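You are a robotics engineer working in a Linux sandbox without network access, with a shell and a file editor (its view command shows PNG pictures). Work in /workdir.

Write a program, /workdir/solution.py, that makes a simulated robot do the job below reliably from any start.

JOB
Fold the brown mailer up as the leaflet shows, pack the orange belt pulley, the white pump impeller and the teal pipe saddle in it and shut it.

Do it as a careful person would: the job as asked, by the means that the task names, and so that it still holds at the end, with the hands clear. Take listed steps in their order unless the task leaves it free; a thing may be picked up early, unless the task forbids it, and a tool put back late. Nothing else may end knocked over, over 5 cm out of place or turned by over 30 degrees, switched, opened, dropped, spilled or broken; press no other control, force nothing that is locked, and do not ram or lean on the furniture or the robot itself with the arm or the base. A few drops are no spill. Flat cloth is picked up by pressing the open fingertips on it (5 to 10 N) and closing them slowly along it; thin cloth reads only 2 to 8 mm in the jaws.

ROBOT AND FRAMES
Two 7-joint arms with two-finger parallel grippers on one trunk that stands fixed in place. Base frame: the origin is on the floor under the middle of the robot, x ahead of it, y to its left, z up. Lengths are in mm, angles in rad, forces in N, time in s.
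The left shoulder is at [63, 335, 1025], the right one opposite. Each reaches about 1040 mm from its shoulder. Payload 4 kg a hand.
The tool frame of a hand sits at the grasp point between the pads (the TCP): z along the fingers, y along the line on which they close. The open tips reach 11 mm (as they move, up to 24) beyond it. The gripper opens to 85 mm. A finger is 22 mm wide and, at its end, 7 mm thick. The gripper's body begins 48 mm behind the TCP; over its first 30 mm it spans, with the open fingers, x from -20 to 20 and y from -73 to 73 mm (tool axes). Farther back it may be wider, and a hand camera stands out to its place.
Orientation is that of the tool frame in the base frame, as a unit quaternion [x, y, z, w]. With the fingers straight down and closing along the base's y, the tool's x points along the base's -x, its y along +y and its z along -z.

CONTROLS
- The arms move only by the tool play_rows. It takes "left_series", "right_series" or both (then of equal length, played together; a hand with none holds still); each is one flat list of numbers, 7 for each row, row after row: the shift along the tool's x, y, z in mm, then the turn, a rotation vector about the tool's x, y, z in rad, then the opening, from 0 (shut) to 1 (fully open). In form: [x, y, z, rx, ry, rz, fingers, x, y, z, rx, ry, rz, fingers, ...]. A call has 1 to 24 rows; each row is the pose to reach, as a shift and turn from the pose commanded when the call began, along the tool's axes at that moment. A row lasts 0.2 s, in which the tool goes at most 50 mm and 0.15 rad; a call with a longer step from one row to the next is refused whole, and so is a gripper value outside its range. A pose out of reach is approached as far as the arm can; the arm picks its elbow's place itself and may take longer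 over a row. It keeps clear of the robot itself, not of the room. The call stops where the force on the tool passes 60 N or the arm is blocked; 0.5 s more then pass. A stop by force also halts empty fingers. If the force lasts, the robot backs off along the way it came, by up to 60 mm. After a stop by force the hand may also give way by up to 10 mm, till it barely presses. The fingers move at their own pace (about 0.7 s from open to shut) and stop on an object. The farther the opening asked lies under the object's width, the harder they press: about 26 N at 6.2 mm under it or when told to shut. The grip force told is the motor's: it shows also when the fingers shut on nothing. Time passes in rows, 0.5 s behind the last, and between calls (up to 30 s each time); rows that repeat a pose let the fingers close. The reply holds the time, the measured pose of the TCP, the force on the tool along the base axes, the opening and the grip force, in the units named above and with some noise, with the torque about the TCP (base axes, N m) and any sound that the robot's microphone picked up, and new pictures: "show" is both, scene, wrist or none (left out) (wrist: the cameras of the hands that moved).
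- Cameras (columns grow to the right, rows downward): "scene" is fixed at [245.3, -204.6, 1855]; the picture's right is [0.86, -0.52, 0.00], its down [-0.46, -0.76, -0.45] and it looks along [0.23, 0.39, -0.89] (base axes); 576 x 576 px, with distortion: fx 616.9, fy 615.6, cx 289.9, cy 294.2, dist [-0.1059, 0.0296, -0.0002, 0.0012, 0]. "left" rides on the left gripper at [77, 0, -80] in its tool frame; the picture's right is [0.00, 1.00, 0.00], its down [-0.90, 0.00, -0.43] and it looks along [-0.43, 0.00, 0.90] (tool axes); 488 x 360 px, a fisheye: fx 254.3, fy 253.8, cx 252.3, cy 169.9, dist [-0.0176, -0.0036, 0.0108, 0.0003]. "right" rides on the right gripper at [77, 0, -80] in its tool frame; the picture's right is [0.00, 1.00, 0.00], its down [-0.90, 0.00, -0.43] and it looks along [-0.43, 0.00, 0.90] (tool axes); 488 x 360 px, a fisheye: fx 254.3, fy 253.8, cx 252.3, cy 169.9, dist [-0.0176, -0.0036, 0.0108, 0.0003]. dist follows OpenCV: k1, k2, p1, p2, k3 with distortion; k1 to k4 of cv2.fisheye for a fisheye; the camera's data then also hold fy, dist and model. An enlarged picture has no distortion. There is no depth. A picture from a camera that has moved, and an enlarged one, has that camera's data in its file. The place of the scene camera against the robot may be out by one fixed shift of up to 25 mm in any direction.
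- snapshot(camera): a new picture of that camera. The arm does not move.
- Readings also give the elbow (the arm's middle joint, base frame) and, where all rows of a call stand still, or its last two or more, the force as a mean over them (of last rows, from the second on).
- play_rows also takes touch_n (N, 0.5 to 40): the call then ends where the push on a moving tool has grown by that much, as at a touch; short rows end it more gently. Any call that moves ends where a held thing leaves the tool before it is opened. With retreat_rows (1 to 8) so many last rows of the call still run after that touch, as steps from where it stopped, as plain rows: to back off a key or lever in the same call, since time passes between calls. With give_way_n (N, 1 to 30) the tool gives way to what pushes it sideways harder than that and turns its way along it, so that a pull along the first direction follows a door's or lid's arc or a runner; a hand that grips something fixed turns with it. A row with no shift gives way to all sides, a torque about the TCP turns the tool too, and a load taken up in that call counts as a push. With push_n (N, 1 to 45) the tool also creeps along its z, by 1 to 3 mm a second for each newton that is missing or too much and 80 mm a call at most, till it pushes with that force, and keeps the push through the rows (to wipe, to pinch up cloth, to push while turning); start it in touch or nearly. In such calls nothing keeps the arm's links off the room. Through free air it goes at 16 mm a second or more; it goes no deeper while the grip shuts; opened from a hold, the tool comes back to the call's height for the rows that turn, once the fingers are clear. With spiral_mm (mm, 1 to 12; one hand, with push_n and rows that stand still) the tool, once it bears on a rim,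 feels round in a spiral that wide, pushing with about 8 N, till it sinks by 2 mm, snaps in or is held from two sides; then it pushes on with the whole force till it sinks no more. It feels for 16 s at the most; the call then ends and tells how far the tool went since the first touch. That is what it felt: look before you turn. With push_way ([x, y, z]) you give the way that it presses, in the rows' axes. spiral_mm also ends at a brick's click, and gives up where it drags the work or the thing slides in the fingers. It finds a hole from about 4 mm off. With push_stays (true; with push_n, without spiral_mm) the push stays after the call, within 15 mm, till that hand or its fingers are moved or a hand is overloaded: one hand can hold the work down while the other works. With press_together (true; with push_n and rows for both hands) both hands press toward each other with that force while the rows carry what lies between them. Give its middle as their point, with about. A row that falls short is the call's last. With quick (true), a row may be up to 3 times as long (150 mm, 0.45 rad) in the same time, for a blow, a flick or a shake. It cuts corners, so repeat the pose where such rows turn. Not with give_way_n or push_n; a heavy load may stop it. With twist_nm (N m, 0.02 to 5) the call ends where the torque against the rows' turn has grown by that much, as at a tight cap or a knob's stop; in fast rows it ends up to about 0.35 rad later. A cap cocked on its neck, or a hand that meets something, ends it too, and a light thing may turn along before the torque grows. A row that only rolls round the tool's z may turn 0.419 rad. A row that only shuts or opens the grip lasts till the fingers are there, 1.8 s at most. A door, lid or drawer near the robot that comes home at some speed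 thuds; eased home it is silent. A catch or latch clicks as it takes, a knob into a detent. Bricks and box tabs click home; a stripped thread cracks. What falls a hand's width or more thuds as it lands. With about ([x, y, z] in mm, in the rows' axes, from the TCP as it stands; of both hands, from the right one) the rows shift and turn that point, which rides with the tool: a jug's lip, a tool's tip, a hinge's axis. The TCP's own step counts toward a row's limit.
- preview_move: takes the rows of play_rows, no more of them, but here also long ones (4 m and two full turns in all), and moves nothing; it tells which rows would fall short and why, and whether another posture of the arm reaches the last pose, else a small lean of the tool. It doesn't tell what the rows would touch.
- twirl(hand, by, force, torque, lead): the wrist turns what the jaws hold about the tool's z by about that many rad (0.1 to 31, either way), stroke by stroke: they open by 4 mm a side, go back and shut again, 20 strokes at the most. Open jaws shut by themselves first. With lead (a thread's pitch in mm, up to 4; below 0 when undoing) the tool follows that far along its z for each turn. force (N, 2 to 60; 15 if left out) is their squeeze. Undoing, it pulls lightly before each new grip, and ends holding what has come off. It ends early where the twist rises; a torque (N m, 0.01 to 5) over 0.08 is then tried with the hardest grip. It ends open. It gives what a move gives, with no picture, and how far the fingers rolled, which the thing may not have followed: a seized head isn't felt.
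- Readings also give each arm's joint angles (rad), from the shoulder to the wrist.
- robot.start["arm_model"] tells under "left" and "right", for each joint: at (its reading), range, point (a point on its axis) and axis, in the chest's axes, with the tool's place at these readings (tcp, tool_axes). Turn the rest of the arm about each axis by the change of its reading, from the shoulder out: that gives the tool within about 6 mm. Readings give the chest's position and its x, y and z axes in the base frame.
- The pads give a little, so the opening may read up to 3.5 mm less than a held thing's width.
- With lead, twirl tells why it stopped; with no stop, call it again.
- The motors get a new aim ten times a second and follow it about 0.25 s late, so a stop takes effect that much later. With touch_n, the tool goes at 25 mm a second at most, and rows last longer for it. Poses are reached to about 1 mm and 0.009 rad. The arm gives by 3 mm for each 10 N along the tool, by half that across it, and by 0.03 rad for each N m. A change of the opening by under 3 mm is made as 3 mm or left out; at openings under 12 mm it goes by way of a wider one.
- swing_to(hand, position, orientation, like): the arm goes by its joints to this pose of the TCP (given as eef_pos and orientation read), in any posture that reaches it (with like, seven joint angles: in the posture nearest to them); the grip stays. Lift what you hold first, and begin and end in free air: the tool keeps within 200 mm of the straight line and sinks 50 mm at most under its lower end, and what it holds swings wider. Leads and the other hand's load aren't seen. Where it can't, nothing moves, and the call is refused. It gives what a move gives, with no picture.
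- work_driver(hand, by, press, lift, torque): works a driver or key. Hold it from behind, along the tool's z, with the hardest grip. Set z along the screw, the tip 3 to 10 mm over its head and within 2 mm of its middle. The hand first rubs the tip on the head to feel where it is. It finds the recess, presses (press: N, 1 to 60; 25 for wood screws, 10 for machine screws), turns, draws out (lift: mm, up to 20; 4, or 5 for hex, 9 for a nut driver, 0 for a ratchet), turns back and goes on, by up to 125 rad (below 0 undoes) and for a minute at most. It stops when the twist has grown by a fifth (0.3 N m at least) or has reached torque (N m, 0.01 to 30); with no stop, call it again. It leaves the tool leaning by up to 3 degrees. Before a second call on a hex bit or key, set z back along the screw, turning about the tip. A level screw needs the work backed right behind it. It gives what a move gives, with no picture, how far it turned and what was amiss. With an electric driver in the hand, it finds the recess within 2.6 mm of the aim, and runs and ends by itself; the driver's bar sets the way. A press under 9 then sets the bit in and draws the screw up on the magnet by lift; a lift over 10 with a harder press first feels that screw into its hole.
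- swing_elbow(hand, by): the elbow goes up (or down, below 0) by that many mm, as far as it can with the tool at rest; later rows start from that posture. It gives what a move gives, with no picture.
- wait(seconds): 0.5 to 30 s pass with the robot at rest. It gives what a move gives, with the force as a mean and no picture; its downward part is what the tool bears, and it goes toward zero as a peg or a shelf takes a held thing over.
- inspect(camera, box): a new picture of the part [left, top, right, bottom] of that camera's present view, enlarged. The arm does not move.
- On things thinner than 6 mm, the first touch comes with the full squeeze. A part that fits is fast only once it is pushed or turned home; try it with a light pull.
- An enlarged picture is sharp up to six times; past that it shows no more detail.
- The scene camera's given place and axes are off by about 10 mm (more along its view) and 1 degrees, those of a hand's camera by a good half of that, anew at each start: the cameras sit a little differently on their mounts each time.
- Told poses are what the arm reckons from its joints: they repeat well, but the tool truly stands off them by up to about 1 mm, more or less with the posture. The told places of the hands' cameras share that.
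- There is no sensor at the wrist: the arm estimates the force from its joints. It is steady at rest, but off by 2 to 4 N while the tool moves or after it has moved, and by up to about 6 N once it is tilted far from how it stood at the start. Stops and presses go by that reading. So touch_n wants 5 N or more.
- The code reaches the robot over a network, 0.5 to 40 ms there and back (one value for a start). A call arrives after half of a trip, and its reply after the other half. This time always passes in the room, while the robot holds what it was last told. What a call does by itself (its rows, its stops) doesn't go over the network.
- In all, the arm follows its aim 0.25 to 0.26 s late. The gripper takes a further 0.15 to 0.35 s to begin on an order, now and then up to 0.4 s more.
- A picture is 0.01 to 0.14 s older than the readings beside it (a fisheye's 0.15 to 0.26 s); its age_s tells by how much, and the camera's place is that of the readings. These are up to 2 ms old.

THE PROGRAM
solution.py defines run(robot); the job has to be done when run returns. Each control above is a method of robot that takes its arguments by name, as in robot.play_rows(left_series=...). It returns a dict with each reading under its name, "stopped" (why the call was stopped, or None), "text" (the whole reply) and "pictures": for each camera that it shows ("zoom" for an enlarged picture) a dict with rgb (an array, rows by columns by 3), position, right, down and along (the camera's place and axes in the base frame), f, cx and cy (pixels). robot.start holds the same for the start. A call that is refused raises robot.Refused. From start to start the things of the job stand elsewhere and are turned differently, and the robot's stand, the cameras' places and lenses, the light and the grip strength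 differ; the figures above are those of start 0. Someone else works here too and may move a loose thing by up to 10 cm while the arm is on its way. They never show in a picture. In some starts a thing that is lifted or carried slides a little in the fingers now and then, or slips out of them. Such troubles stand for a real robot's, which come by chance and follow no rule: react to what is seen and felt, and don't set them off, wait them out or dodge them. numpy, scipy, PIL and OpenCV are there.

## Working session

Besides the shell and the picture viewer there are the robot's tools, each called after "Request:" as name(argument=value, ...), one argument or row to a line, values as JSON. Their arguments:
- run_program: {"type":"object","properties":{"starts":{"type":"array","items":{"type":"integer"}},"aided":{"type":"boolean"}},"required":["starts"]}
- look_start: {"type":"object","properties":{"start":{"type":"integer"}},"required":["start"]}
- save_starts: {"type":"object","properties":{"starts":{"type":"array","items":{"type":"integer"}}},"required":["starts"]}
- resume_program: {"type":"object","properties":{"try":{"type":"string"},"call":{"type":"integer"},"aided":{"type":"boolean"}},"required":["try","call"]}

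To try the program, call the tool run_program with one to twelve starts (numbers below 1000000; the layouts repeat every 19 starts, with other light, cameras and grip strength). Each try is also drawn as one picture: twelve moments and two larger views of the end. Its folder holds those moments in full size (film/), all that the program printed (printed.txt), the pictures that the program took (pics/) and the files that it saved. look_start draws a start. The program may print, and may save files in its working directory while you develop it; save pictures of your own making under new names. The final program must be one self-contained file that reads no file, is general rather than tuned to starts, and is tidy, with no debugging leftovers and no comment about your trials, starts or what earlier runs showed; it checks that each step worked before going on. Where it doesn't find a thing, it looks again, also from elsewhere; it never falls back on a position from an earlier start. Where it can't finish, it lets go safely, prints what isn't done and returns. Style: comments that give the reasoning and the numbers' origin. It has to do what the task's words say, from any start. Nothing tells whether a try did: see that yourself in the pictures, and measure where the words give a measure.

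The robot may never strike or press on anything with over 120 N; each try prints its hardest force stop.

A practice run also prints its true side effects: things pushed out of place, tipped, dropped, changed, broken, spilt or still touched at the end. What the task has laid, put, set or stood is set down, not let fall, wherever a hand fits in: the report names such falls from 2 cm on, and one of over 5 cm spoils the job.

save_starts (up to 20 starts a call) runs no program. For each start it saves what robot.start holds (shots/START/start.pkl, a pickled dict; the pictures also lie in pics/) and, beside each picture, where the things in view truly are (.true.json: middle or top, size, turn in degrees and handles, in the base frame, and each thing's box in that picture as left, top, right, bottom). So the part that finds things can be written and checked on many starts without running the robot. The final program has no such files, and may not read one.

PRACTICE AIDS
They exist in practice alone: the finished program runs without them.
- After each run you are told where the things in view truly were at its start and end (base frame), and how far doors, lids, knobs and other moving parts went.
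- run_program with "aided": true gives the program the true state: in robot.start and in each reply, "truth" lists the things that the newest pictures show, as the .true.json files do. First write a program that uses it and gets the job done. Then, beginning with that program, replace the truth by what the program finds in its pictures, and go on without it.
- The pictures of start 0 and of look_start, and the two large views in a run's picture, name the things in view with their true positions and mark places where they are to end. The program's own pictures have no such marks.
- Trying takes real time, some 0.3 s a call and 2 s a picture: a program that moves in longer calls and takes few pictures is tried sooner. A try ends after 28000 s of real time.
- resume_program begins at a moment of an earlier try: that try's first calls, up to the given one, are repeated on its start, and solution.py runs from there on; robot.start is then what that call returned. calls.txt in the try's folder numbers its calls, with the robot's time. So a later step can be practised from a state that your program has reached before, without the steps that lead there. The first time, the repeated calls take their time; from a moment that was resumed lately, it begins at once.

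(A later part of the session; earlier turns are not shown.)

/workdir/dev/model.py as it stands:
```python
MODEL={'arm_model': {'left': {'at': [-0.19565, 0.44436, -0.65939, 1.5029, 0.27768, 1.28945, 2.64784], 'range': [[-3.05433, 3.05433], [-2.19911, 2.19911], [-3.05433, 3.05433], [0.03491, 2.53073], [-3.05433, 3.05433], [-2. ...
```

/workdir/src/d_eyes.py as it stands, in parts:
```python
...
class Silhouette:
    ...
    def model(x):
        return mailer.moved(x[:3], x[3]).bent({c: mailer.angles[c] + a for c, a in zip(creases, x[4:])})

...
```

View /workdir/runs/111_start901754/film.png

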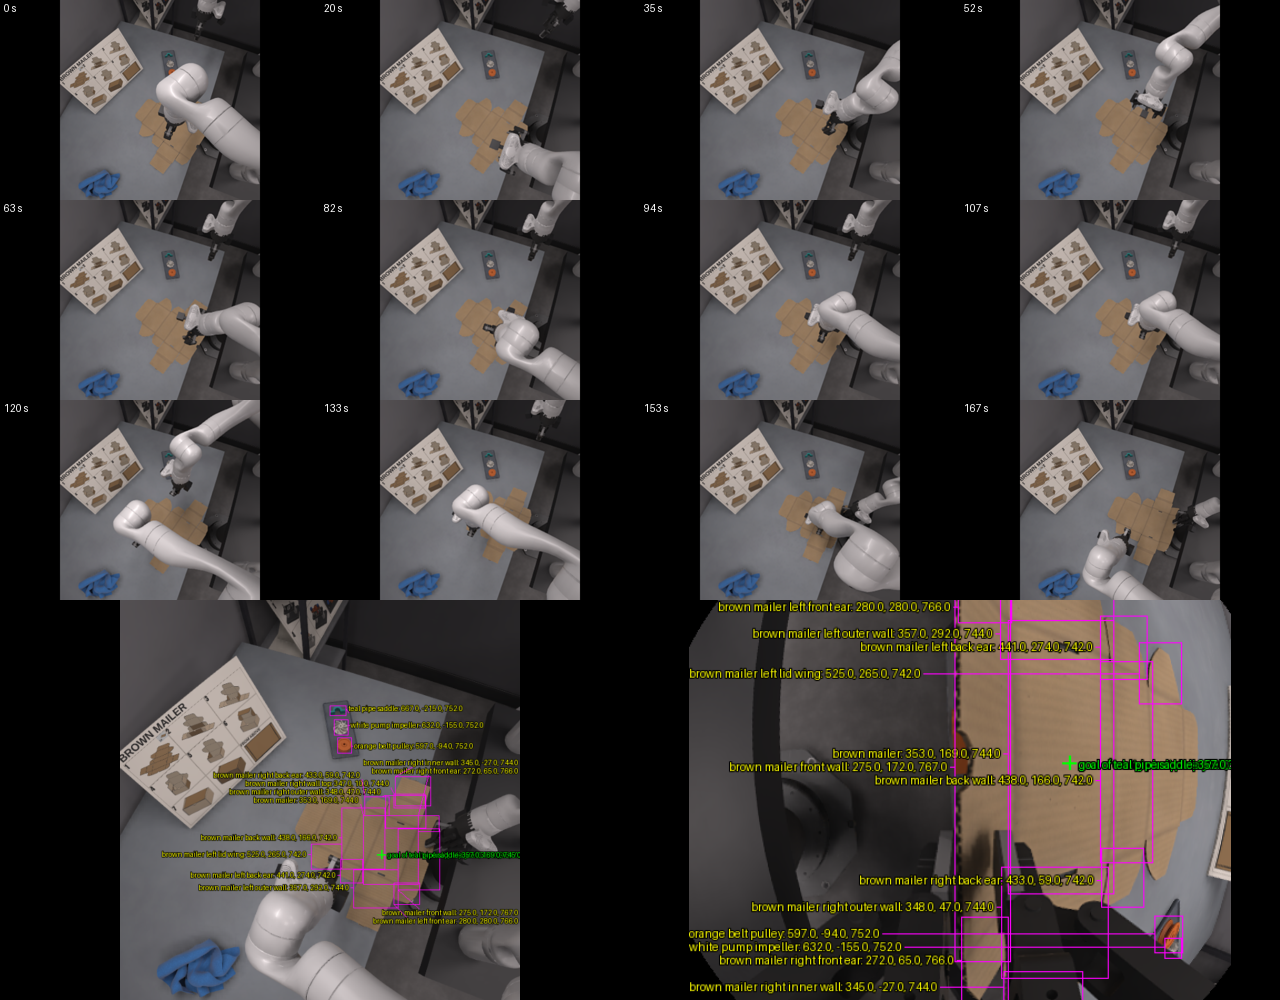

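View /workdir/runs/111_start745196/film.png

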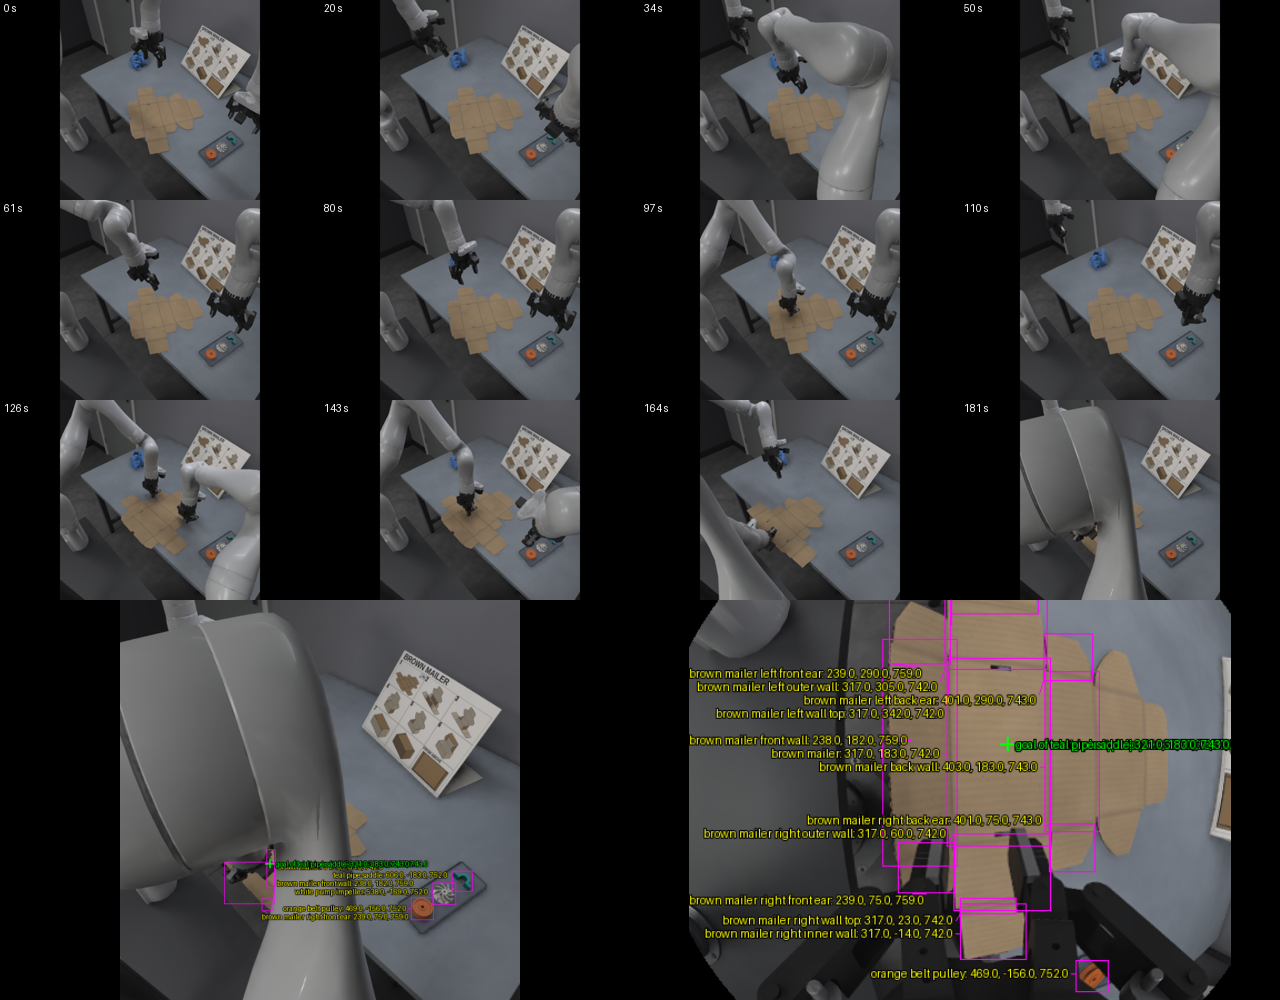

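Request:
run_program(
  starts=[745196,901754],
  aided=true,
)

```text
start 745196: the program ran to its end; ended at 195 s after 81 calls; force stops 0; side effects: parcel front is still touched; picture: runs/112_start745196/film.png
truly, at the start (base frame, mm): brown mailer middle [432.0, 213.0, 741.0], turned -121.0 degrees; orange belt pulley middle [469.0, -156.0, 752.0], turned -101.0 degrees; brown mailer inside top [435.0, 211.0, 743.0], turned -121.0 degrees; white pump impeller middle [538.0, -169.0, 752.0], turned -101.0 degrees; teal pipe saddle middle [606.0, -183.0, 752.0], turned -101.0 degrees; grey order tray middle [538.0, -169.0, 744.0], turned -101.0 degrees; brown mailer left back ear middle [560.0, 261.0, 741.0], turned to 0.0 degrees (shut 90.0, open 0.0); brown mailer back wall middle [505.0, 168.0, 741.0], turned to -0.0 degrees (shut 90.0, open 0.0); brown mailer left outer wall middle [496.0, 318.0, 741.0], turned to -0.0 degrees (shut 90.0, open 0.0); brown mailer left wall top middle [515.0, 350.0, 741.0], turned to -0.0 degrees (shut 90.0, open 0.0); brown mailer left front ear middle [416.0, 349.0, 741.0], turned to -0.0 degrees (shut 90.0, open 0.0); brown mailer front wall middle [359.0, 258.0, 741.0], turned to 0.0 degrees (shut 90.0, open 0.0); brown mailer left lid wing middle [629.0, 212.0, 741.0], turned to 0.0 degrees (shut 90.0, open 0.0); brown mailer left inner wall middle [534.0, 381.0, 741.0], turned to -0.0 degrees (shut 90.0, open 0.0); brown mailer lid middle [576.0, 125.0, 741.0], turned to -0.0 degrees (shut 90.0, open 0.0); brown mailer right back ear middle [447.0, 78.0, 741.0], turned to 0.0 degrees (shut 90.0, open 0.0)
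truly, at the end (base frame, mm): brown mailer middle [318.0, 186.0, 742.0], turned -90.0 degrees; orange belt pulley middle [469.0, -156.0, 752.0], turned -101.0 degrees; brown mailer inside top [322.0, 186.0, 743.0], turned -90.0 degrees; white pump impeller middle [538.0, -169.0, 752.0], turned -101.0 degrees; teal pipe saddle middle [606.0, -183.0, 752.0], turned -101.0 degrees; brown mailer front wall middle [267.0, 186.0, 774.0], turned to 91.7 degrees (shut 90.0, open 0.0); brown mailer right front ear middle [266.0, 78.0, 773.0], turned to 0.0 degrees (shut 90.0, open 0.0); brown mailer right outer wall middle [317.0, 63.0, 742.0], turned to 0.6 degrees (shut 90.0, open 0.0); brown mailer back wall middle [383.0, 185.0, 774.0], turned to 64.7 degrees (shut 90.0, open 0.0); brown mailer right back ear middle [382.0, 78.0, 772.0], turned to 0.0 degrees (shut 90.0, open 0.0); brown mailer right wall top middle [317.0, 26.0, 742.0], turned to -0.0 degrees (shut 90.0, open 0.0); brown mailer left front ear middle [267.0, 293.0, 773.0], turned to 0.0 degrees (shut 90.0, open 0.0); brown mailer lid middle [417.0, 185.0, 851.0], turned to -0.1 degrees (shut 90.0, open 0.0); brown mailer right lid wing middle [417.0, 83.0, 850.0], turned to 0.1 degrees (shut 90.0, open 0.0); brown mailer right inner wall middle [317.0, -11.0, 743.0], turned to -0.0 degrees (shut 90.0, open 0.0); brown mailer left outer wall middle [318.0, 308.0, 742.0], turned to 0.2 degrees (shut 90.0, open 0.0)
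truly, parts that move: brown mailer left back ear turns from 90 (shut) to 0 (open) degrees: 0 at the start, 0 to 0.1 on the way, 0.1 at the end; brown mailer back wall turns from 90 (shut) to 0 (open) degrees: -0 at the start, -0.6 to 135.1 on the way, 64.7 at the end; brown mailer left outer wall turns from 90 (shut) to 0 (open) degrees: -0 at the start, -0 to 0.2 on the way, 0.2 at the end; brown mailer left wall top turns from 90 (shut) to 0 (open) degrees: -0 at the start, -0 to -0 on the way, -0 at the end; brown mailer left front ear turns from 90 (shut) to 0 (open) degrees: -0 at the start, -0 to -0 on the way, 0 at the end; brown mailer front wall turns from 90 (shut) to 0 (open) degrees: 0 at the start, -17.1 to 91.7 on the way, 91.7 at the end; brown mailer left lid wing turns from 90 (shut) to 0 (open) degrees: 0 at the start, 0 to 0.2 on the way, 0.2 at the end; brown mailer left inner wall turns from 90 (shut) to 0 (open) degrees: -0 at the start, -0 to -0 on the way, -0 at the end

start 901754: the program ran to its end; ended at 163 s after 73 calls; force stops 0; side effects: parcel front is still touched; pressed on the robot itself with the arm or base; picture: runs/112_start901754/film.png
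truly, at the start (base frame, mm): brown mailer middle [416.0, 256.0, 741.0], turned -104.0 degrees; orange belt pulley middle [597.0, -94.0, 752.0], turned -150.0 degrees; brown mailer inside top [420.0, 255.0, 743.0], turned -104.0 degrees; white pump impeller middle [632.0, -155.0, 752.0], turned -150.0 degrees; teal pipe saddle middle [667.0, -215.0, 752.0], turned -150.0 degrees; brown mailer back wall middle [499.0, 235.0, 741.0], turned to -0.0 degrees (shut 90.0, open 0.0); grey order tray middle [632.0, -155.0, 744.0], turned -150.0 degrees; brown mailer left back ear middle [524.0, 340.0, 741.0], turned to 0.0 degrees (shut 90.0, open 0.0); brown mailer left outer wall middle [446.0, 375.0, 741.0], turned to -0.0 degrees (shut 90.0, open 0.0); brown mailer lid middle [580.0, 215.0, 741.0], turned to -0.0 degrees (shut 90.0, open 0.0); brown mailer left wall top middle [455.0, 411.0, 741.0], turned to -0.0 degrees (shut 90.0, open 0.0); brown mailer front wall middle [333.0, 277.0, 741.0], turned to -0.0 degrees (shut 90.0, open 0.0); brown mailer left lid wing middle [605.0, 314.0, 741.0], turned to 0.0 degrees (shut 90.0, open 0.0); brown mailer left front ear middle [361.0, 381.0, 741.0], turned to -0.0 degrees (shut 90.0, open 0.0); brown mailer right back ear middle [471.0, 131.0, 741.0], turned to 0.0 degrees (shut 90.0, open 0.0); brown mailer right outer wall middle [386.0, 138.0, 741.0], turned to -0.0 degrees (shut 90.0, open 0.0)
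truly, at the end (base frame, mm): brown mailer middle [329.0, 171.0, 743.0], turned -92.0 degrees; orange belt pulley middle [597.0, -94.0, 752.0], turned -150.0 degrees; brown mailer inside top [333.0, 171.0, 744.0], turned -92.0 degrees; white pump impeller middle [632.0, -155.0, 752.0], turned -150.0 degrees; teal pipe saddle middle [667.0, -215.0, 752.0], turned -150.0 degrees; brown mailer front wall middle [263.0, 173.0, 774.0], turned to 63.6 degrees (shut 90.0, open 0.0); brown mailer right front ear middle [259.0, 66.0, 772.0], turned to 0.0 degrees (shut 90.0, open 0.0); brown mailer right outer wall middle [324.0, 48.0, 743.0], turned to 0.7 degrees (shut 90.0, open 0.0); brown mailer right wall top middle [323.0, 11.0, 743.0], turned to 0.0 degrees (shut 90.0, open 0.0); brown mailer left front ear middle [267.0, 281.0, 773.0], turned to 0.0 degrees (shut 90.0, open 0.0); brown mailer right inner wall middle [321.0, -25.0, 743.0], turned to 0.0 degrees (shut 90.0, open 0.0); brown mailer back wall middle [414.0, 168.0, 742.0], turned to 0.9 degrees (shut 90.0, open 0.0); brown mailer right back ear middle [409.0, 60.0, 742.0], turned to 0.6 degrees (shut 90.0, open 0.0); brown mailer left outer wall middle [333.0, 293.0, 743.0], turned to 0.0 degrees (shut 90.0, open 0.0); brown mailer left lid wing middle [501.0, 266.0, 742.0], turned to 0.0 degrees (shut 90.0, open 0.0); brown mailer left back ear middle [417.0, 275.0, 742.0], turned to 0.0 degrees (shut 90.0, open 0.0)
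truly, parts that move: brown mailer back wall turns from 90 (shut) to 0 (open) degrees: -0 at the start, -0 to 0.9 on the way, 0.9 at the end; brown mailer left back ear turns from 90 (shut) to 0 (open) degrees: 0 at the start, 0 to 0 on the way, 0 at the end; brown mailer left outer wall turns from 90 (shut) to 0 (open) degrees: -0 at the start, -0 to -0 on the way, 0 at the end; brown mailer lid turns from 90 (shut) to 0 (open) degrees: -0 at the start, -0.1 to -0 on the way, -0.1 at the end; brown mailer left wall top turns from 90 (shut) to 0 (open) degrees: -0 at the start, -0 to -0 on the way, 0 at the end; brown mailer front wall turns from 90 (shut) to 0 (open) degrees: -0 at the start, -0 to 64 on the way, 63.6 at the end; brown mailer left lid wing turns from 90 (shut) to 0 (open) degrees: 0 at the start, 0 to 0 on the way, 0 at the end; brown mailer left front ear turns from 90 (shut) to 0 (open) degrees: -0 at the start, -0 to -0 on the way, 0 at the end
```

```bash
cd /workdir && for s in 745196 901754; do echo == $s; cat runs/112_start$s/log.txt | cut -c1-330; tail -42 runs/112_start$s/joints.txt | grep -v photo | cut -c1-200; done; python3 -c "
exec(open('dev/model.py').read())
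print(MODEL['arm_model']['right'])"
```

```text
== 745196
#41 == survey 43s err [0.9, -1.4, -0.2] -0.3 {} |  | [432, 213, 741] -121 0 | R[325,197,289] d[0,0,0] f[0,-1,-1] g85 L[0,-1,145] d[0,0,0] f[-1,0,-1] g0 | hh185 q0.23l7 el1308 sw23,24
#72 == take_front_wall 39s err [1.1, -0.1, -0.2] 0.2 {} | front=64 | [408, 186, 742] -93 0 | R[37,-68,36] d[0,0,2] f[2,-1,3] g3 L[-150,60,171] d[0,1,1] f[1,-1,0] g0 | hh54 q0.40r4 el1201 sw13,33
#77 walk | front=-17 back=135 | [410, 186, 778] -91 135 | R[37,55,108] d[1,1,5] f[5,1,4] g3 L[-39,152,3] d[-2,4,8] f[-3,0,15] g0 | hh68 q0.44r4 el1157 sw59,35
#79 back | front=34 back=70 | [355, 187, 790] -91 70 | R[37,-9,136] d[-1,-1,1] f[-2,2,1] g3 L[-38,207,3] d[-2,4,8] f[-3,0,15] g0 | hh68 q0.60r6 el1157 sw49,35
#81 == fold_back_wall 39s err [1.1, 1.0, -0.2] 0.0 {'back': 5} | front=92 back=65 | [318, 186, 742] -90 1 | R[37,-52,39] d[0,0,1] f[-2,1,1] g3 L[-246,244,130] d[0,1,0] f[-1,1,0] g0 | hh267 q0.63r4 el1274 sw27,36
34 ['survey', 'look_round'] -0.79  0.39 -1.18  1.85  0.22  0.95  1.07 el1415 | -0.27  0.40 -0.97  1.57  0.33  1.35 -0.74 el1415 |
37 ['survey', 'feel_table'] -0.32  0.51 -0.88  1.89  0.47  0.96 -0.77 el1394 | -0.27  0.40 -0.97  1.57  0.33  1.35 -0.74 el1415 |
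38 ['survey', 'feel_table'] -0.30  0.51 -0.87  1.89  0.48  0.97 -0.78 el1394 | -0.27  0.40 -0.97  1.57  0.33  1.35 -0.74 el1415 |
39 ['survey', 'feel_table'] -0.12  0.73 -0.62  2.03  0.74  0.62 -1.00 el1341 | -0.27  0.40 -0.97  1.57  0.33  1.35 -0.74 el1415 |
40 ['survey', 'feel_table'] -0.10  0.75 -0.59  2.04  0.76  0.59 -1.02 el1336 | -0.27  0.40 -0.97  1.57  0.33  1.35 -0.74 el1415 |
41 ['survey', 'feel_table'] -0.31  0.50 -0.86  1.89  0.46  0.96 -0.77 el1396 | -0.27  0.40 -0.97  1.57  0.33  1.35 -0.74 el1415 |
42 ['ready', 'retire'] -0.30  0.51 -0.86  1.88  0.46  0.96 -0.77 el1395 | -0.27  0.39 -0.97  1.57  0.33  1.35 -0.74 el1416 |
43 ['bring_to_edge', 'ready'] -0.30  0.51 -0.86  1.88  0.46  0.96 -0.77 el1395 | -0.31  0.41 -1.06  1.54  0.36  1.40 -1.31 el1413 |
44 ['bring_to_edge', 'ready'] -0.30  0.51 -0.86  1.88  0.46  0.96 -0.77 el1395 | -0.30  0.41 -1.05  1.53  0.36  1.41 -1.32 el1412 |
45 ['ready', 'retire'] -1.18  0.50 -0.93  1.38  0.40  1.46  0.26 el1395 | -0.30  0.41 -1.05  1.53  0.36  1.41 -1.32 el1412 |
46 ['bring_to_edge', 'ready'] -1.14  0.47 -0.83  1.38  0.35  1.44  0.86 el1401 | -0.30  0.41 -1.05  1.53  0.36  1.41 -1.32 el1412 |
47 ['bring_to_edge', 'ready'] -1.14  0.47 -0.83  1.38  0.35  1.44  0.86 el1401 | -0.30  0.41 -1.05  1.53  0.36  1.41 -1.32 el1412 |
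48 ['take_front_wall', 'bring_to_edge'] -0.23  0.77 -0.70  1.26  0.48  1.28  0.09 el1330 |  0.31  0.80 -0.84  1.29  0.59  1.31 -1.70 el1322 |
53 ['take_front_wall', 'bring_to_edge'] -0.21  0.96 -0.61  1.43  0.62  0.95 -0.02 el1268 |  0.34  0.99 -0.73  1.46  0.73  0.98 -1.81 el1257 |
54 ['take_front_wall', 'bring_to_edge'] -0.26  0.83 -0.46  1.74  0.53  0.70 -0.49 el1311 |  0.32  1.15 -0.82  1.18  0.83  1.14 -1.17 el1201 |
55 ['take_front_wall', 'bring_to_edge'] -0.35  0.57 -0.60  1.56  0.34  1.11 -0.33 el1381 |  0.32  0.96 -0.93  1.00  0.71  1.47 -1.06 el1270 |
60 ['ready', 'retire'] -0.35  0.57 -0.60  1.56  0.35  1.11 -0.33 el1380 | -0.53  0.42 -1.29  1.62  0.40  1.41 -0.81 el1411 |
61 ['raise_front_wall', 'ready'] -0.35  0.57 -0.60  1.56  0.35  1.11 -0.33 el1380 | -1.37  0.35 -2.01  2.13  0.49  0.65  0.69 el1422 |
62 ['raise_front_wall', 'ready'] -0.35  0.57 -0.60  1.56  0.35  1.11 -0.33 el1380 | -1.36  0.35 -2.01  2.13  0.49  0.66  0.70 el1421 |
63 ['take_front_wall', 'raise_front_wall'] -0.16  0.73 -0.53  1.98  0.41  0.62 -0.56 el1339 | -1.36  0.35 -2.01  2.13  0.49  0.66  0.70 el1421 |
64 ['take_front_wall', 'raise_front_wall'] -0.15  0.74 -0.51  2.00  0.42  0.58 -0.57 el1336 | -1.36  0.35 -2.01  2.13  0.49  0.66  0.70 el1421 |
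65 ['take_front_wall', 'raise_front_wall'] -0.15  0.74 -0.51  2.00  0.42  0.58 -0.57 el1336 |  1.04  0.76 -0.33  2.05  1.77  0.53 -1.32 el1333 |
66 ['take_front_wall', 'raise_front_wall'] -0.15  0.74 -0.51  2.00  0.42  0.58 -0.57 el1336 |  1.02  0.86 -0.33  1.99  1.89  0.55 -1.39 el1301 |
67 ['take_front_wall', 'raise_front_wall'] -0.14  0.74 -0.51  2.00  0.42  0.58 -0.57 el1336 |  0.99  0.73 -0.32  1.99  1.68  0.49 -1.15 el1338 |
68 ['take_front_wall', 'raise_front_wall'] -0.14  0.74 -0.51  2.00  0.42  0.58 -0.57 el1336 |  1.00  0.74 -0.32  1.99  1.70  0.50 -1.18 el1337 |
69 ['take_front_wall', 'raise_front_wall'] -0.14  0.74 -0.51  2.00  0.42  0.58 -0.57 el1336 |  1.00  0.74 -0.32  1.99  1.70  0.50 -1.18 el1337 |
70 ['take_front_wall', 'raise_front_wall'] -0.85  0.70 -0.90  1.63  0.12  1.16  0.04 el1349 |  1.00  0.74 -0.32  1.99  1.69  0.51 -1.18 el1336 |
73 ['fold_back_wall', 'carry'] -0.85  0.70 -0.90  1.63  0.13  1.16  0.04 el1349 |  1.15  0.72 -0.39  2.09  1.72  0.62 -1.35 el1341 |
74 ['fold_back_wall'] -0.46  1.02 -0.73  1.54  0.25  0.82 -0.17 el1247 |  1.15  0.72 -0.39  2.09  1.71  0.62 -1.35 el1342 |
75 ['fold_back_wall'] -0.46  1.04 -0.72  1.55  0.25  0.79 -0.17 el1243 |  1.15  0.72 -0.39  2.09  1.71  0.62 -1.35 el1341 |
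76 ['fold_back_wall'] -0.46  1.04 -0.72  1.55  0.25  0.78 -0.17 el1242 |  0.33  0.78 -1.01  1.67  0.68  0.78  0.04 el1327 |
77 ['fold_back_wall'] -0.46  1.04 -0.72  1.55  0.25  0.78 -0.17 el1242 |  0.29  1.26 -1.09  0.82  0.43  1.44  0.56 el1157 |
78 ['fold_back_wall'] -0.46  1.04 -0.72  1.55  0.25  0.78 -0.17 el1242 |  0.29  1.26 -1.09  0.82  0.43  1.44  0.56 el1157 |
79 ['fold_back_wall'] -0.46  1.04 -0.72  1.55  0.25  0.78 -0.17 el1242 |  0.24  0.95 -1.10  1.48  0.53  0.97  0.22 el1274 |
80 ['fold_back_wall'] -0.80  0.94 -0.79  1.24  0.21  1.33  0.13 el1276 |  0.24  0.95 -1.10  1.48  0.53  0.97  0.22 el1274 |
81 ['fold_back_wall'] -0.80  0.94 -0.79  1.24  0.21  1.33  0.13 el1277 |  0.60  0.78 -0.69  1.90  0.84  0.41 -0.25 el1325 |
== 901754
#41 == survey 47s err [0.7, -0.6, -0.5] 0.1 {} |  | [416, 256, 741] -104 0 | R[361,85,283] d[0,0,0] f[-1,2,1] g85 L[1,-1,154] d[0,0,0] f[0,1,-1] g0 | hh194 q0.40l4 el1284 sw27,23
#72 == take_front_wall 37s err [1.9, 0.9, -0.5] 0.3 {'front': -5} | front=64 | [405, 179, 742] -93 0 | R[36,-68,36] d[-1,0,3] f[-1,3,4] g3 L[-150,60,169] d[0,0,-1] f[0,1,-1] g0 | hh54 q0.15r3 el1221 sw-15,34
   #73 the right forearm leant on something, up to 107 N hardest press of base, trunk or arm so far: 88 N stops so far: 1 stopped in row 8 (right hand): the arm was blocked (forearm on the robot's body); the commanded pose is now the mea
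#73 FAILED | front=64 | [329, 170, 743] -92 1 | R[36,-68,38] d[0,0,0] f[0,-3,4] g3 L[-160,140,169] d[0,0,0] f[1,1,0] g0 | hh277 q0.36r3 el1346 sw-16,34
Trouble("stopped in row 8 (right hand): the arm was blocked (forearm on the robot's body); the commanded pose is now the measured one") g:1875 fold_back_wall:1075 carry:1036 move:429 go:424
Trouble("stopped in row 8 (right hand): the arm was blocked (forearm on the robot's body); the commanded pose is now the measured one")
24 ['survey', 'look_round'] -1.20  0.51 -0.77  1.37  0.35  1.40  0.43 el1393 | -0.15  0.44 -1.05  1.57  0.40  1.36 -0.94 el1407 |
25 ['survey', 'look_round'] -1.15  0.31 -1.66  2.13  0.59  0.83 -0.83 el1428 | -0.15  0.44 -1.05  1.57  0.40  1.36 -0.94 el1407 |
26 ['survey', 'look_round'] -1.14  0.30 -1.65  2.12  0.59  0.83 -0.83 el1428 | -0.15  0.44 -1.05  1.57  0.40  1.36 -0.94 el1407 |
29 ['survey', 'look_round'] -0.46  0.34 -1.17  1.90  0.62  1.13 -2.12 el1422 | -0.15  0.44 -1.05  1.57  0.40  1.36 -0.94 el1407 |
30 ['survey', 'look_round'] -0.47  0.34 -1.17  1.91  0.62  1.12 -2.12 el1423 | -0.15  0.44 -1.05  1.57  0.40  1.36 -0.94 el1407 |
33 ['survey', 'look_round'] -1.04  0.39 -1.27  1.91  0.21  0.96  1.23 el1416 | -0.15  0.44 -1.05  1.57  0.40  1.36 -0.94 el1407 |
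34 ['survey', 'look_round'] -1.05  0.38 -1.27  1.92  0.21  0.95  1.23 el1418 | -0.15  0.44 -1.05  1.57  0.40  1.36 -0.94 el1407 |
37 ['survey', 'feel_table'] -0.48  0.46 -0.93  1.94  0.44  0.97 -0.67 el1405 | -0.15  0.44 -1.05  1.57  0.40  1.36 -0.94 el1407 |
38 ['survey', 'feel_table'] -0.48  0.45 -0.93  1.95  0.44  0.95 -0.67 el1407 | -0.15  0.44 -1.05  1.57  0.40  1.36 -0.94 el1407 |
39 ['survey', 'feel_table'] -0.25  0.67 -0.65  2.11  0.74  0.59 -0.93 el1356 | -0.15  0.44 -1.05  1.57  0.40  1.36 -0.94 el1407 |
40 ['survey', 'feel_table'] -0.22  0.72 -0.60  2.12  0.81  0.54 -1.00 el1343 | -0.15  0.44 -1.05  1.57  0.40  1.36 -0.94 el1406 |
41 ['survey', 'feel_table'] -0.48  0.45 -0.93  1.95  0.44  0.95 -0.67 el1405 | -0.15  0.44 -1.05  1.57  0.40  1.36 -0.94 el1406 |
42 ['ready', 'retire'] -0.48  0.45 -0.93  1.95  0.44  0.95 -0.67 el1405 | -0.19  0.44 -1.06  1.55  0.38  1.38 -0.90 el1408 |
43 ['bring_to_edge', 'ready'] -0.48  0.45 -0.93  1.95  0.44  0.95 -0.67 el1405 | -0.15  0.40 -0.98  1.52  0.34  1.41 -1.10 el1413 |
44 ['bring_to_edge', 'ready'] -0.48  0.45 -0.93  1.95  0.44  0.95 -0.67 el1405 | -0.15  0.40 -0.98  1.53  0.34  1.39 -1.09 el1415 |
45 ['ready', 'retire'] -1.27  0.55 -0.96  1.33  0.44  1.48  0.34 el1387 | -0.15  0.39 -0.98  1.53  0.34  1.39 -1.09 el1415 |
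46 ['bring_to_edge', 'ready'] -1.18  0.49 -0.78  1.33  0.34  1.46  0.67 el1398 | -0.15  0.40 -0.98  1.53  0.34  1.39 -1.09 el1415 |
47 ['bring_to_edge', 'ready'] -1.18  0.49 -0.78  1.33  0.34  1.45  0.67 el1396 | -0.15  0.40 -0.98  1.53  0.34  1.39 -1.09 el1415 |
48 ['take_front_wall', 'bring_to_edge'] -0.45  0.68 -0.69  1.43  0.44  1.20 -0.05 el1355 |  0.48  0.93 -0.75  0.95  0.58  1.44 -1.31 el1280 |
53 ['take_front_wall', 'bring_to_edge'] -0.40  0.89 -0.58  1.59  0.61  0.85 -0.19 el1291 |  0.47  1.09 -0.68  1.14  0.67  1.11 -1.40 el1222 |
54 ['take_front_wall', 'bring_to_edge'] -0.22  0.84 -0.48  1.72  0.55  0.72 -0.54 el1307 |  0.32  1.09 -0.72  1.23  0.73  1.06 -1.10 el1221 |
55 ['take_front_wall', 'bring_to_edge'] -0.32  0.59 -0.63  1.55  0.37  1.13 -0.39 el1376 |  0.30  0.90 -0.82  1.06  0.62  1.40 -1.01 el1290 |
60 ['ready', 'retire'] -0.32  0.59 -0.63  1.55  0.37  1.12 -0.39 el1376 | -0.49  0.31 -1.11  1.65  0.29  1.35 -0.66 el1427 |
61 ['raise_front_wall', 'ready'] -0.32  0.59 -0.63  1.55  0.37  1.13 -0.39 el1376 | -1.46  0.33 -2.06  2.15  0.43  0.64  0.77 el1425 |
62 ['raise_front_wall', 'ready'] -0.32  0.59 -0.63  1.55  0.37  1.12 -0.39 el1376 | -1.46  0.33 -2.06  2.15  0.43  0.64  0.76 el1424 |
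63 ['take_front_wall', 'raise_front_wall'] -0.16  0.75 -0.56  1.99  0.44  0.62 -0.60 el1336 | -1.46  0.33 -2.06  2.15  0.43  0.64  0.76 el1424 |
64 ['take_front_wall', 'raise_front_wall'] -0.16  0.76 -0.56  2.00  0.47  0.59 -0.63 el1333 | -1.46  0.33 -2.06  2.15  0.43  0.64  0.76 el1424 |
65 ['take_front_wall', 'raise_front_wall'] -0.16  0.76 -0.56  2.00  0.47  0.59 -0.63 el1333 | -1.68 -0.73 -2.79  2.07 -0.78 -0.11  1.12 el1337 |
66 ['take_front_wall', 'raise_front_wall'] -0.16  0.76 -0.56  2.00  0.47  0.59 -0.63 el1333 | -1.78 -0.82 -2.90  2.02 -0.71 -0.18  1.08 el1311 |
67 ['take_front_wall', 'raise_front_wall'] -0.15  0.76 -0.56  2.00  0.47  0.59 -0.63 el1332 | -1.71 -0.72 -2.74  2.01 -0.70 -0.02  1.11 el1339 |
68 ['take_front_wall', 'raise_front_wall'] -0.16  0.76 -0.56  2.00  0.47  0.59 -0.63 el1332 | -1.69 -0.73 -2.74  2.02 -0.71 -0.04  1.11 el1337 |
69 ['take_front_wall', 'raise_front_wall'] -0.16  0.76 -0.56  2.00  0.47  0.59 -0.63 el1332 | -1.69 -0.73 -2.74  2.02 -0.71 -0.04  1.10 el1337 |
70 ['take_front_wall', 'raise_front_wall'] -0.85  0.71 -0.93  1.64  0.14  1.15  0.01 el1347 | -1.69 -0.73 -2.73  2.02 -0.71 -0.04  1.10 el1337 |
73 ['fold_back_wall', 'carry'] -0.85  0.71 -0.93  1.64  0.14  1.15  0.01 el1347 | -1.48 -0.69 -2.69  2.12 -1.00 -0.08  1.25 el1346 |
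{'at': [-0.08063, 0.525, -0.68626, 1.37061, 0.33179, 1.35944, 2.53265], 'range': [[-3.05433, 3.05433], [-2.19911, 2.19911], [-3.05433, 3.05433], [0.03491, 2.53073], [-3.05433, 3.05433], [-2.04204, 2.04204], [-3.05433, 3.05433]], 'point': [[60.0, -330.0, -128.4], [59.6, -335.4, 0.0], [164.2, -350.2, 182.1], [266.2, -353.5, 366.1], [430.5, -232.0, 324.8], [515.5, -172.7, 302.8], [515.8, -172.6, 135.3]], 'axis': [[0.0, 0.0, 1.0], [0.0806, 0.9967, 0.0], [-0.4996, 0.0404, -0.8653], [-0.4842, 0.8153, 0.3176], [-0.8033, -0.558, 0.2079], [-0.5707, 0.8212, -0.0011], [-0.0022, -0.0002, 1.0]], 'slides': [False, False, False, False, False, False, False], 'tcp': [516.1, -172.5, -6.7], 'tool_axes': [[-1.0, 0.0015, -0.0022], [0.0015, 1.0, 0.0002], [0.0022, 0.0002, -1.0]]}
```

```bash
cd /workdir
cat > dev/jstat.py <<'E'
import glob,re,sys,collections,numpy as np
S=collections.defaultdict(list)
lo=int(sys.argv[1]) if len(sys.argv)>1 else 78
for f in sorted(glob.glob('/workdir/runs/*/joints.txt')):
    run=f.split('/')[-2]
    if int(run[:3])<lo: continue
    for line in open(f):
        m=re.match(r"(\d+) (\[.*?\]) (.*) el(\d+) \| (.*) el(\d+) \|",line)
        if not m: continue
        for h,g in (('L',3),('R',5)):
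            q=np.array(m.group(g).split(),float)
            S[(m.group(2),h)].append((q,run,m.group(1)))
lim=np.array([3.054,2.199,3.054,2.53,3.054,2.042,3.054])
for k,v in S.items():
    Q=np.array([x[0] for x in v]); mg=(lim-np.abs(Q))
    neg2={x[1] for x in v if x[0][1]<0.15}; neg6={x[1] for x in v if x[0][5]<0.1}
    tight={x[1] for x,m in zip(v,mg) if np.delete(m,3).min()<0.25}
    n=len({x[1] for x in v})
    if neg2 or neg6 or tight: print(k,n,'q2<.15:',len(neg2),'q6<.1:',len(neg6),'tight:',len(tight), 'min q2 %.2f'%Q[:,1].min(), 'min mg',np.round(mg.min(0),2).tolist())
E
python3 dev/jstat.py 78 | cut -c1-220; grep -h "== take_front_wall" runs/07[89]_*/log.txt runs/09*/log.txt runs/1[01]*/log.txt | sed -E 's/.*\| \[([0-9]+), ([0-9]+).*(hh.*)/\1 \2 \3/'
```

```text
("['__init__']", 'L') 14 q2<.15: 2 q6<.1: 0 tight: 1 min q2 -0.81 min mg [0.66, 1.39, 1.62, 0.93, 2.24, 0.38, 0.23]
("['__init__']", 'R') 14 q2<.15: 1 q6<.1: 0 tight: 0 min q2 -0.62 min mg [0.95, 1.19, 1.61, 0.89, 2.31, 0.46, 0.34]
("['survey']", 'L') 7 q2<.15: 2 q6<.1: 0 tight: 1 min q2 -0.81 min mg [0.66, 1.39, 0.89, 0.56, 2.24, 0.38, 0.23]
("['photo', 'photo']", 'L') 13 q2<.15: 1 q6<.1: 7 tight: 0 min q2 -1.00 min mg [0.49, 1.2, 0.53, 0.17, 2.16, 0.47, 0.32]
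("['photo', 'photo']", 'R') 13 q2<.15: 3 q6<.1: 3 tight: 2 min q2 -0.81 min mg [0.77, 1.08, 0.09, 0.45, 1.36, 0.36, 0.5]
("['survey', 'look_round']", 'L') 7 q2<.15: 1 q6<.1: 0 tight: 0 min q2 -0.71 min mg [0.64, 1.49, 0.6, 0.4, 2.35, 0.47, 0.78]
("['survey', 'feel_table']", 'L') 7 q2<.15: 1 q6<.1: 0 tight: 0 min q2 -0.78 min mg [0.46, 1.3, 0.59, 0.41, 2.21, 0.9, 2.03]
("['ready', 'retire']", 'L') 13 q2<.15: 1 q6<.1: 7 tight: 0 min q2 -0.76 min mg [0.49, 1.44, 0.45, 0.17, 2.16, 0.38, 0.32]
("['ready', 'retire']", 'R') 13 q2<.15: 2 q6<.1: 0 tight: 6 min q2 -0.81 min mg [0.74, 1.15, 0.09, 0.69, 1.66, 0.35, 0.09]
("['bring_to_edge', 'ready']", 'L') 7 q2<.15: 1 q6<.1: 0 tight: 0 min q2 -0.80 min mg [0.66, 1.4, 0.89, 0.58, 2.34, 0.35, 1.88]
("['take_front_wall', 'bring_to_edge']", 'L') 7 q2<.15: 1 q6<.1: 0 tight: 0 min q2 -1.09 min mg [0.35, 1.1, 0.64, 0.76, 2.19, 0.57, 2.34]
("['raise_front_wall', 'ready']", 'L') 7 q2<.15: 1 q6<.1: 0 tight: 0 min q2 -0.66 min mg [0.49, 1.54, 0.85, 0.93, 2.48, 0.86, 2.57]
("['take_front_wall', 'raise_front_wall']", 'L') 7 q2<.15: 1 q6<.1: 0 tight: 0 min q2 -0.84 min mg [0.29, 1.36, 0.68, 0.48, 2.31, 0.83, 2.24]
("['take_front_wall', 'raise_front_wall']", 'R') 7 q2<.15: 3 q6<.1: 3 tight: 3 min q2 -0.82 min mg [1.18, 1.29, 0.09, 0.38, 1.16, 1.36, 1.66]
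("['fold_back_wall', 'carry']", 'L') 7 q2<.15: 1 q6<.1: 0 tight: 0 min q2 -0.84 min mg [0.96, 1.36, 1.13, 0.85, 2.69, 0.83, 2.62]
("['fold_back_wall', 'carry']", 'R') 7 q2<.15: 3 q6<.1: 3 tight: 0 min q2 -0.69 min mg [1.47, 1.42, 0.27, 0.35, 1.33, 1.31, 1.7]
("['fold_front_and_back', 'fold_back_wall']", 'L') 4 q2<.15: 1 q6<.1: 0 tight: 0 min q2 -1.13 min mg [0.53, 1.07, 0.86, 0.95, 2.5, 0.65, 2.6]
("['fold_front_and_back', 'fold_back_wall']", 'R') 4 q2<.15: 1 q6<.1: 1 tight: 0 min q2 -1.10 min mg [0.59, 0.89, 0.27, 0.35, 1.36, 0.37, 1.41]
("['make_room_for_sides', 'carry']", 'L') 5 q2<.15: 1 q6<.1: 0 tight: 0 min q2 -1.04 min mg [0.85, 1.16, 0.99, 1.26, 2.59, 0.65, 2.6]
("['make_room_for_sides', 'carry']", 'R') 5 q2<.15: 2 q6<.1: 0 tight: 0 min q2 -0.81 min mg [1.01, 1.14, 0.48, 0.85, 2.03, 1.23, 1.43]
("['peek', 'ready']", 'L') 9 q2<.15: 1 q6<.1: 7 tight: 5 min q2 -1.02 min mg [0.71, 1.18, 0.53, 0.17, 2.16, 0.19, 0.32]
("['peek', 'ready']", 'R') 9 q2<.15: 2 q6<.1: 0 tight: 2 min q2 -0.81 min mg [0.77, 1.06, 0.1, 0.69, 1.66, 0.36, 0.5]
("['overbend_back_wall', 'peek']", 'L') 5 q2<.15: 1 q6<.1: 0 tight: 0 min q2 -1.00 min mg [1.24, 1.2, 1.3, 0.83, 2.8, 0.72, 2.76]
("['overbend_back_wall', 'peek']", 'R') 5 q2<.15: 2 q6<.1: 0 tight: 0 min q2 -0.81 min mg [1.01, 1.15, 0.48, 0.84, 2.02, 1.24, 1.42]
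("['fold_front_and_back', 'overbend_back_wall']", 'L') 4 q2<.15: 1 q6<.1: 0 tight: 0 min q2 -1.54 min mg [0.37, 0.66, 0.83, 0.96, 2.53, 0.26, 2.48]
("['fold_front_and_back', 'overbend_back_wall']", 'R') 4 q2<.15: 1 q6<.1: 1 tight: 1 min q2 -0.79 min mg [0.79, 1.16, 0.1, 0.38, 1.15, 1.28, 1.66]
("['fold_ears', 'peek']", 'L') 5 q2<.15: 1 q6<.1: 0 tight: 0 min q2 -0.79 min mg [0.72, 1.4, 0.54, 0.33, 2.87, 0.73, 1.67]
("['fold_ears', 'peek']", 'R') 5 q2<.15: 2 q6<.1: 0 tight: 2 min q2 -0.75 min mg [0.77, 1.16, 0.1, 0.7, 2.22, 1.29, 1.65]
("['fold_all_ears', 'fold_ears']", 'L') 4 q2<.15: 1 q6<.1: 0 tight: 0 min q2 -1.34 min mg [0.72, 0.86, 0.54, 0.33, 2.87, 0.82, 1.67]
("['fold_all_ears', 'fold_ears']", 'R') 4 q2<.15: 1 q6<.1: 4 tight: 1 min q2 -0.75 min mg [0.78, 0.81, 0.1, 0.26, 2.22, 1.29, 1.65]
("['fold_ears', 'until_folded']", 'L') 5 q2<.15: 1 q6<.1: 0 tight: 0 min q2 -0.79 min mg [0.72, 1.41, 0.54, 0.33, 2.87, 0.73, 1.67]
("['fold_ears', 'until_folded']", 'R') 5 q2<.15: 2 q6<.1: 0 tight: 2 min q2 -0.75 min mg [0.77, 1.16, 0.09, 0.66, 2.22, 1.3, 1.64]
("['hand_over', 'ready']", 'L') 5 q2<.15: 1 q6<.1: 0 tight: 0 min q2 -0.64 min mg [1.04, 1.52, 0.54, 1.2, 2.96, 0.34, 1.91]
("['hand_over', 'ready']", 'R') 5 q2<.15: 2 q6<.1: 0 tight: 2 min q2 -0.75 min mg [0.77, 1.16, 0.09, 0.83, 2.22, 1.29, 1.64]
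("['fold_all_ears', 'hand_over']", 'L') 4 q2<.15: 1 q6<.1: 0 tight: 0 min q2 -0.71 min mg [0.71, 1.46, 0.54, 0.33, 2.85, 1.16, 1.67]
("['fold_all_ears', 'hand_over']", 'R') 4 q2<.15: 1 q6<.1: 0 tight: 1 min q2 -0.75 min mg [0.78, 1.16, 0.11, 0.83, 2.22, 1.29, 1.65]
("['hand_over', 'let_go']", 'L') 5 q2<.15: 1 q6<.1: 0 tight: 0 min q2 -0.70 min mg [0.72, 1.47, 0.54, 0.33, 2.87, 1.56, 1.67]
("['hand_over', 'let_go']", 'R') 5 q2<.15: 2 q6<.1: 0 tight: 2 min q2 -0.76 min mg [0.8, 1.16, 0.16, 0.84, 2.22, 1.12, 1.6]
("['let_go', 'retire']", 'L') 9 q2<.15: 1 q6<.1: 0 tight: 1 min q2 -0.70 min mg [0.0, 1.47, 0.0, 0.27, 2.58, 0.54, 0.0]
("['let_go', 'retire']", 'R') 9 q2<.15: 2 q6<.1: 0 tight: 0 min q2 -0.33 min mg [0.74, 1.29, 0.74, 0.69, 1.67, 0.52, 0.32]
("['fold_sides', 'nudge_back_wall']", 'L') 4 q2<.15: 1 q6<.1: 0 tight: 0 min q2 -0.70 min mg [0.72, 1.47, 0.54, 0.33, 2.87, 1.56, 1.67]
("['curl_side', 'peek']", 'L') 5 q2<.15: 1 q6<.1: 0 tight: 0 min q2 -0.70 min mg [0.72, 1.47, 0.54, 0.33, 2.36, 0.61, 0.44]
("['fold_side', 'curl_side']", 'L') 5 q2<.15: 1 q6<.1: 0 tight: 1 min q2 -1.17 min mg [0.39, 1.03, 0.33, 0.32, 2.09, 0.68, 0.24]
("['fold_side', 'curl_side']", 'R') 5 q2<.15: 0 q6<.1: 2 tight: 0 min q2 0.80 min mg [2.22, 0.69, 1.73, 0.45, 1.46, 1.03, 0.68]
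("['fold_side', 'lock_side']", 'L') 5 q2<.15: 1 q6<.1: 0 tight: 5 min q2 -1.07 min mg [0.0, 1.13, 0.0, 0.26, 2.13, 0.7, 0.0]
("['take_side', 'peek']", 'L') 9 q2<.15: 1 q6<.1: 7 tight: 0 min q2 -0.70 min mg [0.71, 1.47, 0.53, 0.17, 2.16, 0.67, 0.33]
("['fold_sides', 'take_side']", 'L') 4 q2<.15: 1 q6<.1: 0 tight: 0 min q2 -0.70 min mg [0.71, 1.47, 0.53, 0.33, 2.85, 1.55, 1.69]
("['fold_sides', 'let_go']", 'L') 4 q2<.15: 1 q6<.1: 0 tight: 0 min q2 -0.70 min mg [0.71, 1.47, 0.53, 0.34, 2.83, 1.17, 1.69]
("['give_up', 'let_go']", 'L') 1 q2<.15: 1 q6<.1: 0 tight: 1 min q2 -0.50 min mg [0.0, 1.7, 0.0, 0.27, 2.95, 1.48, -0.01]
("['fold_sides', 'make_room_for_packing']", 'L') 3 q2<.15: 2 q6<.1: 0 tight: 3 min q2 0.12 min mg [1.69, 1.87, 1.67, 0.43, 2.61, 1.23, 0.01]
("['pack', 'aim_at']", 'R') 10 q2<.15: 0 q6<.1: 0 tight: 7 min q2 0.39 min mg [2.18, 1.16, 2.0, 0.58, 2.18, 0.09, 0.61]
("['fold_flaps', 'take_side']", 'L') 3 q2<.15: 0 q6<.1: 3 tight: 3 min q2 0.39 min mg [2.12, 1.68, 2.5, 0.15, 2.15, 1.84, 0.18]
("['bend_tuck', 'peek']", 'L') 7 q2<.15: 0 q6<.1: 7 tight: 0 min q2 0.51 min mg [2.49, 1.68, 2.93, 0.17, 2.16, 1.84, 0.32]
("['fold_flaps', 'bend_tuck']", 'L') 3 q2<.15: 0 q6<.1: 3 tight: 0 min q2 0.51 min mg [2.49, 1.68, 2.93, 0.17, 2.16, 1.85, 0.35]
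("['bend_tuck', 'until_folded']", 'L') 7 q2<.15: 0 q6<.1: 7 tight: 0 min q2 0.51 min mg [2.49, 1.68, 2.93, 0.17, 2.16, 1.84, 0.32]
("['fold_wing', 'peek']", 'L') 7 q2<.15: 0 q6<.1: 7 tight: 0 min q2 0.51 min mg [2.23, 1.56, 2.34, 0.17, 2.16, 0.87, 0.32]
("['fold_flaps', 'fold_wing']", 'L') 3 q2<.15: 0 q6<.1: 3 tight: 0 min q2 0.51 min mg [2.14, 0.94, 2.13, 0.17, 2.15, 0.48, 0.35]
("['fold_flaps', 'fold_wing']", 'R') 3 q2<.15: 0 q6<.1: 3 tight: 0 min q2 0.86 min mg [2.41, 0.81, 1.85, 0.59, 1.67, 1.02, 1.93]
("['fold_wing', 'until_folded']", 'L') 7 q2<.15: 0 q6<.1: 7 tight: 0 min q2 0.51 min mg [2.21, 1.56, 2.34, 0.17, 2.16, 0.88, 0.33]
("['fold_flaps', 'let_go']", 'L') 3 q2<.15: 0 q6<.1: 3 tight: 1 min q2 0.35 min mg [1.43, 1.68, 1.66, 0.15, 2.15, 1.69, 0.24]
("['take_side']", 'L') 5 q2<.15: 0 q6<.1: 4 tight: 2 min q2 0.39 min mg [2.18, 1.49, 2.39, 0.15, 2.15, 1.66, 0.14]
("['bend_tuck']", 'L') 4 q2<.15: 0 q6<.1: 4 tight: 0 min q2 0.51 min mg [2.54, 1.68, 2.96, 0.17, 2.15, 1.84, 0.32]
("['fold_wing']", 'L') 4 q2<.15: 0 q6<.1: 4 tight: 0 min q2 0.51 min mg [2.14, 0.95, 2.13, 0.17, 2.15, 0.52, 0.32]
("['fold_wing']", 'R') 4 q2<.15: 0 q6<.1: 4 tight: 0 min q2 0.87 min mg [2.41, 0.81, 1.85, 0.59, 1.66, 1.03, 1.92]
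("['let_go']", 'L') 5 q2<.15: 0 q6<.1: 4 tight: 2 min q2 0.35 min mg [1.44, 1.49, 1.67, 0.15, 2.16, 1.27, 0.23]
("['tidy', 'draw_along']", 'R') 4 q2<.15: 0 q6<.1: 0 tight: 2 min q2 0.73 min mg [2.11, 0.88, 2.05, 0.85, 2.03, 0.12, 0.92]
("['fold_back_wall']", 'R') 2 q2<.15: 1 q6<.1: 1 tight: 0 min q2 -1.09 min mg [0.59, 0.94, 0.27, 0.34, 1.34, 0.38, 1.39]
("['overbend_back_wall']", 'R') 1 q2<.15: 1 q6<.1: 1 tight: 1 min q2 -0.79 min mg [0.77, 1.41, 0.1, 0.39, 2.25, 1.42, 1.65]
("['fold_ears']", 'R') 1 q2<.15: 1 q6<.1: 1 tight: 1 min q2 -0.75 min mg [0.77, 0.8, 0.09, 0.23, 2.33, 1.42, 1.64]
("['hand_over']", 'R') 1 q2<.15: 1 q6<.1: 0 tight: 1 min q2 -0.75 min mg [0.77, 1.45, 0.09, 0.83, 2.33, 1.44, 1.64]
("['make_room_for_packing']", 'L') 1 q2<.15: 0 q6<.1: 0 tight: 1 min q2 0.29 min mg [1.8, 1.91, 1.81, 0.46, 2.66, 1.24, 0.14]
469 160 hh63 q0.44r4 el1194 sw7,42
420 151 hh64 q0.09r3 el1215 sw-11,40
422 178 hh57 q0.42r4 el1199 sw14,39
414 158 hh59 q0.04r3 el1216 sw-9,42
469 163 hh64 q0.45r4 el1188 sw10,42
370 148 hh59 q0.32r4 el1211 sw19,41
366 162 hh60 q0.33r4 el1265 sw17,51
407 174 hh59 q0.38r4 el1222 sw29,34
414 162 hh58 q0.06r3 el1187 sw-9,42
416 183 hh64 q0.40r4 el1200 sw14,32
320 152 hh61 q0.27l4 el1246 sw41,35
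369 156 hh61 q0.34r4 el1244 sw18,26
407 192 hh54 q0.30l1 el1189 sw12,48
416 156 hh55 q0.10r3 el1217 sw-11,40
404 196 hh55 q0.39l6 el1190 sw16,11
402 200 hh54 q0.40r4 el1189 sw21,11
415 153 hh50 q0.10r3 el1217 sw-12,39
408 186 hh54 q0.40r4 el1201 sw13,33
405 179 hh54 q0.15r3 el1221 sw-15,34
```

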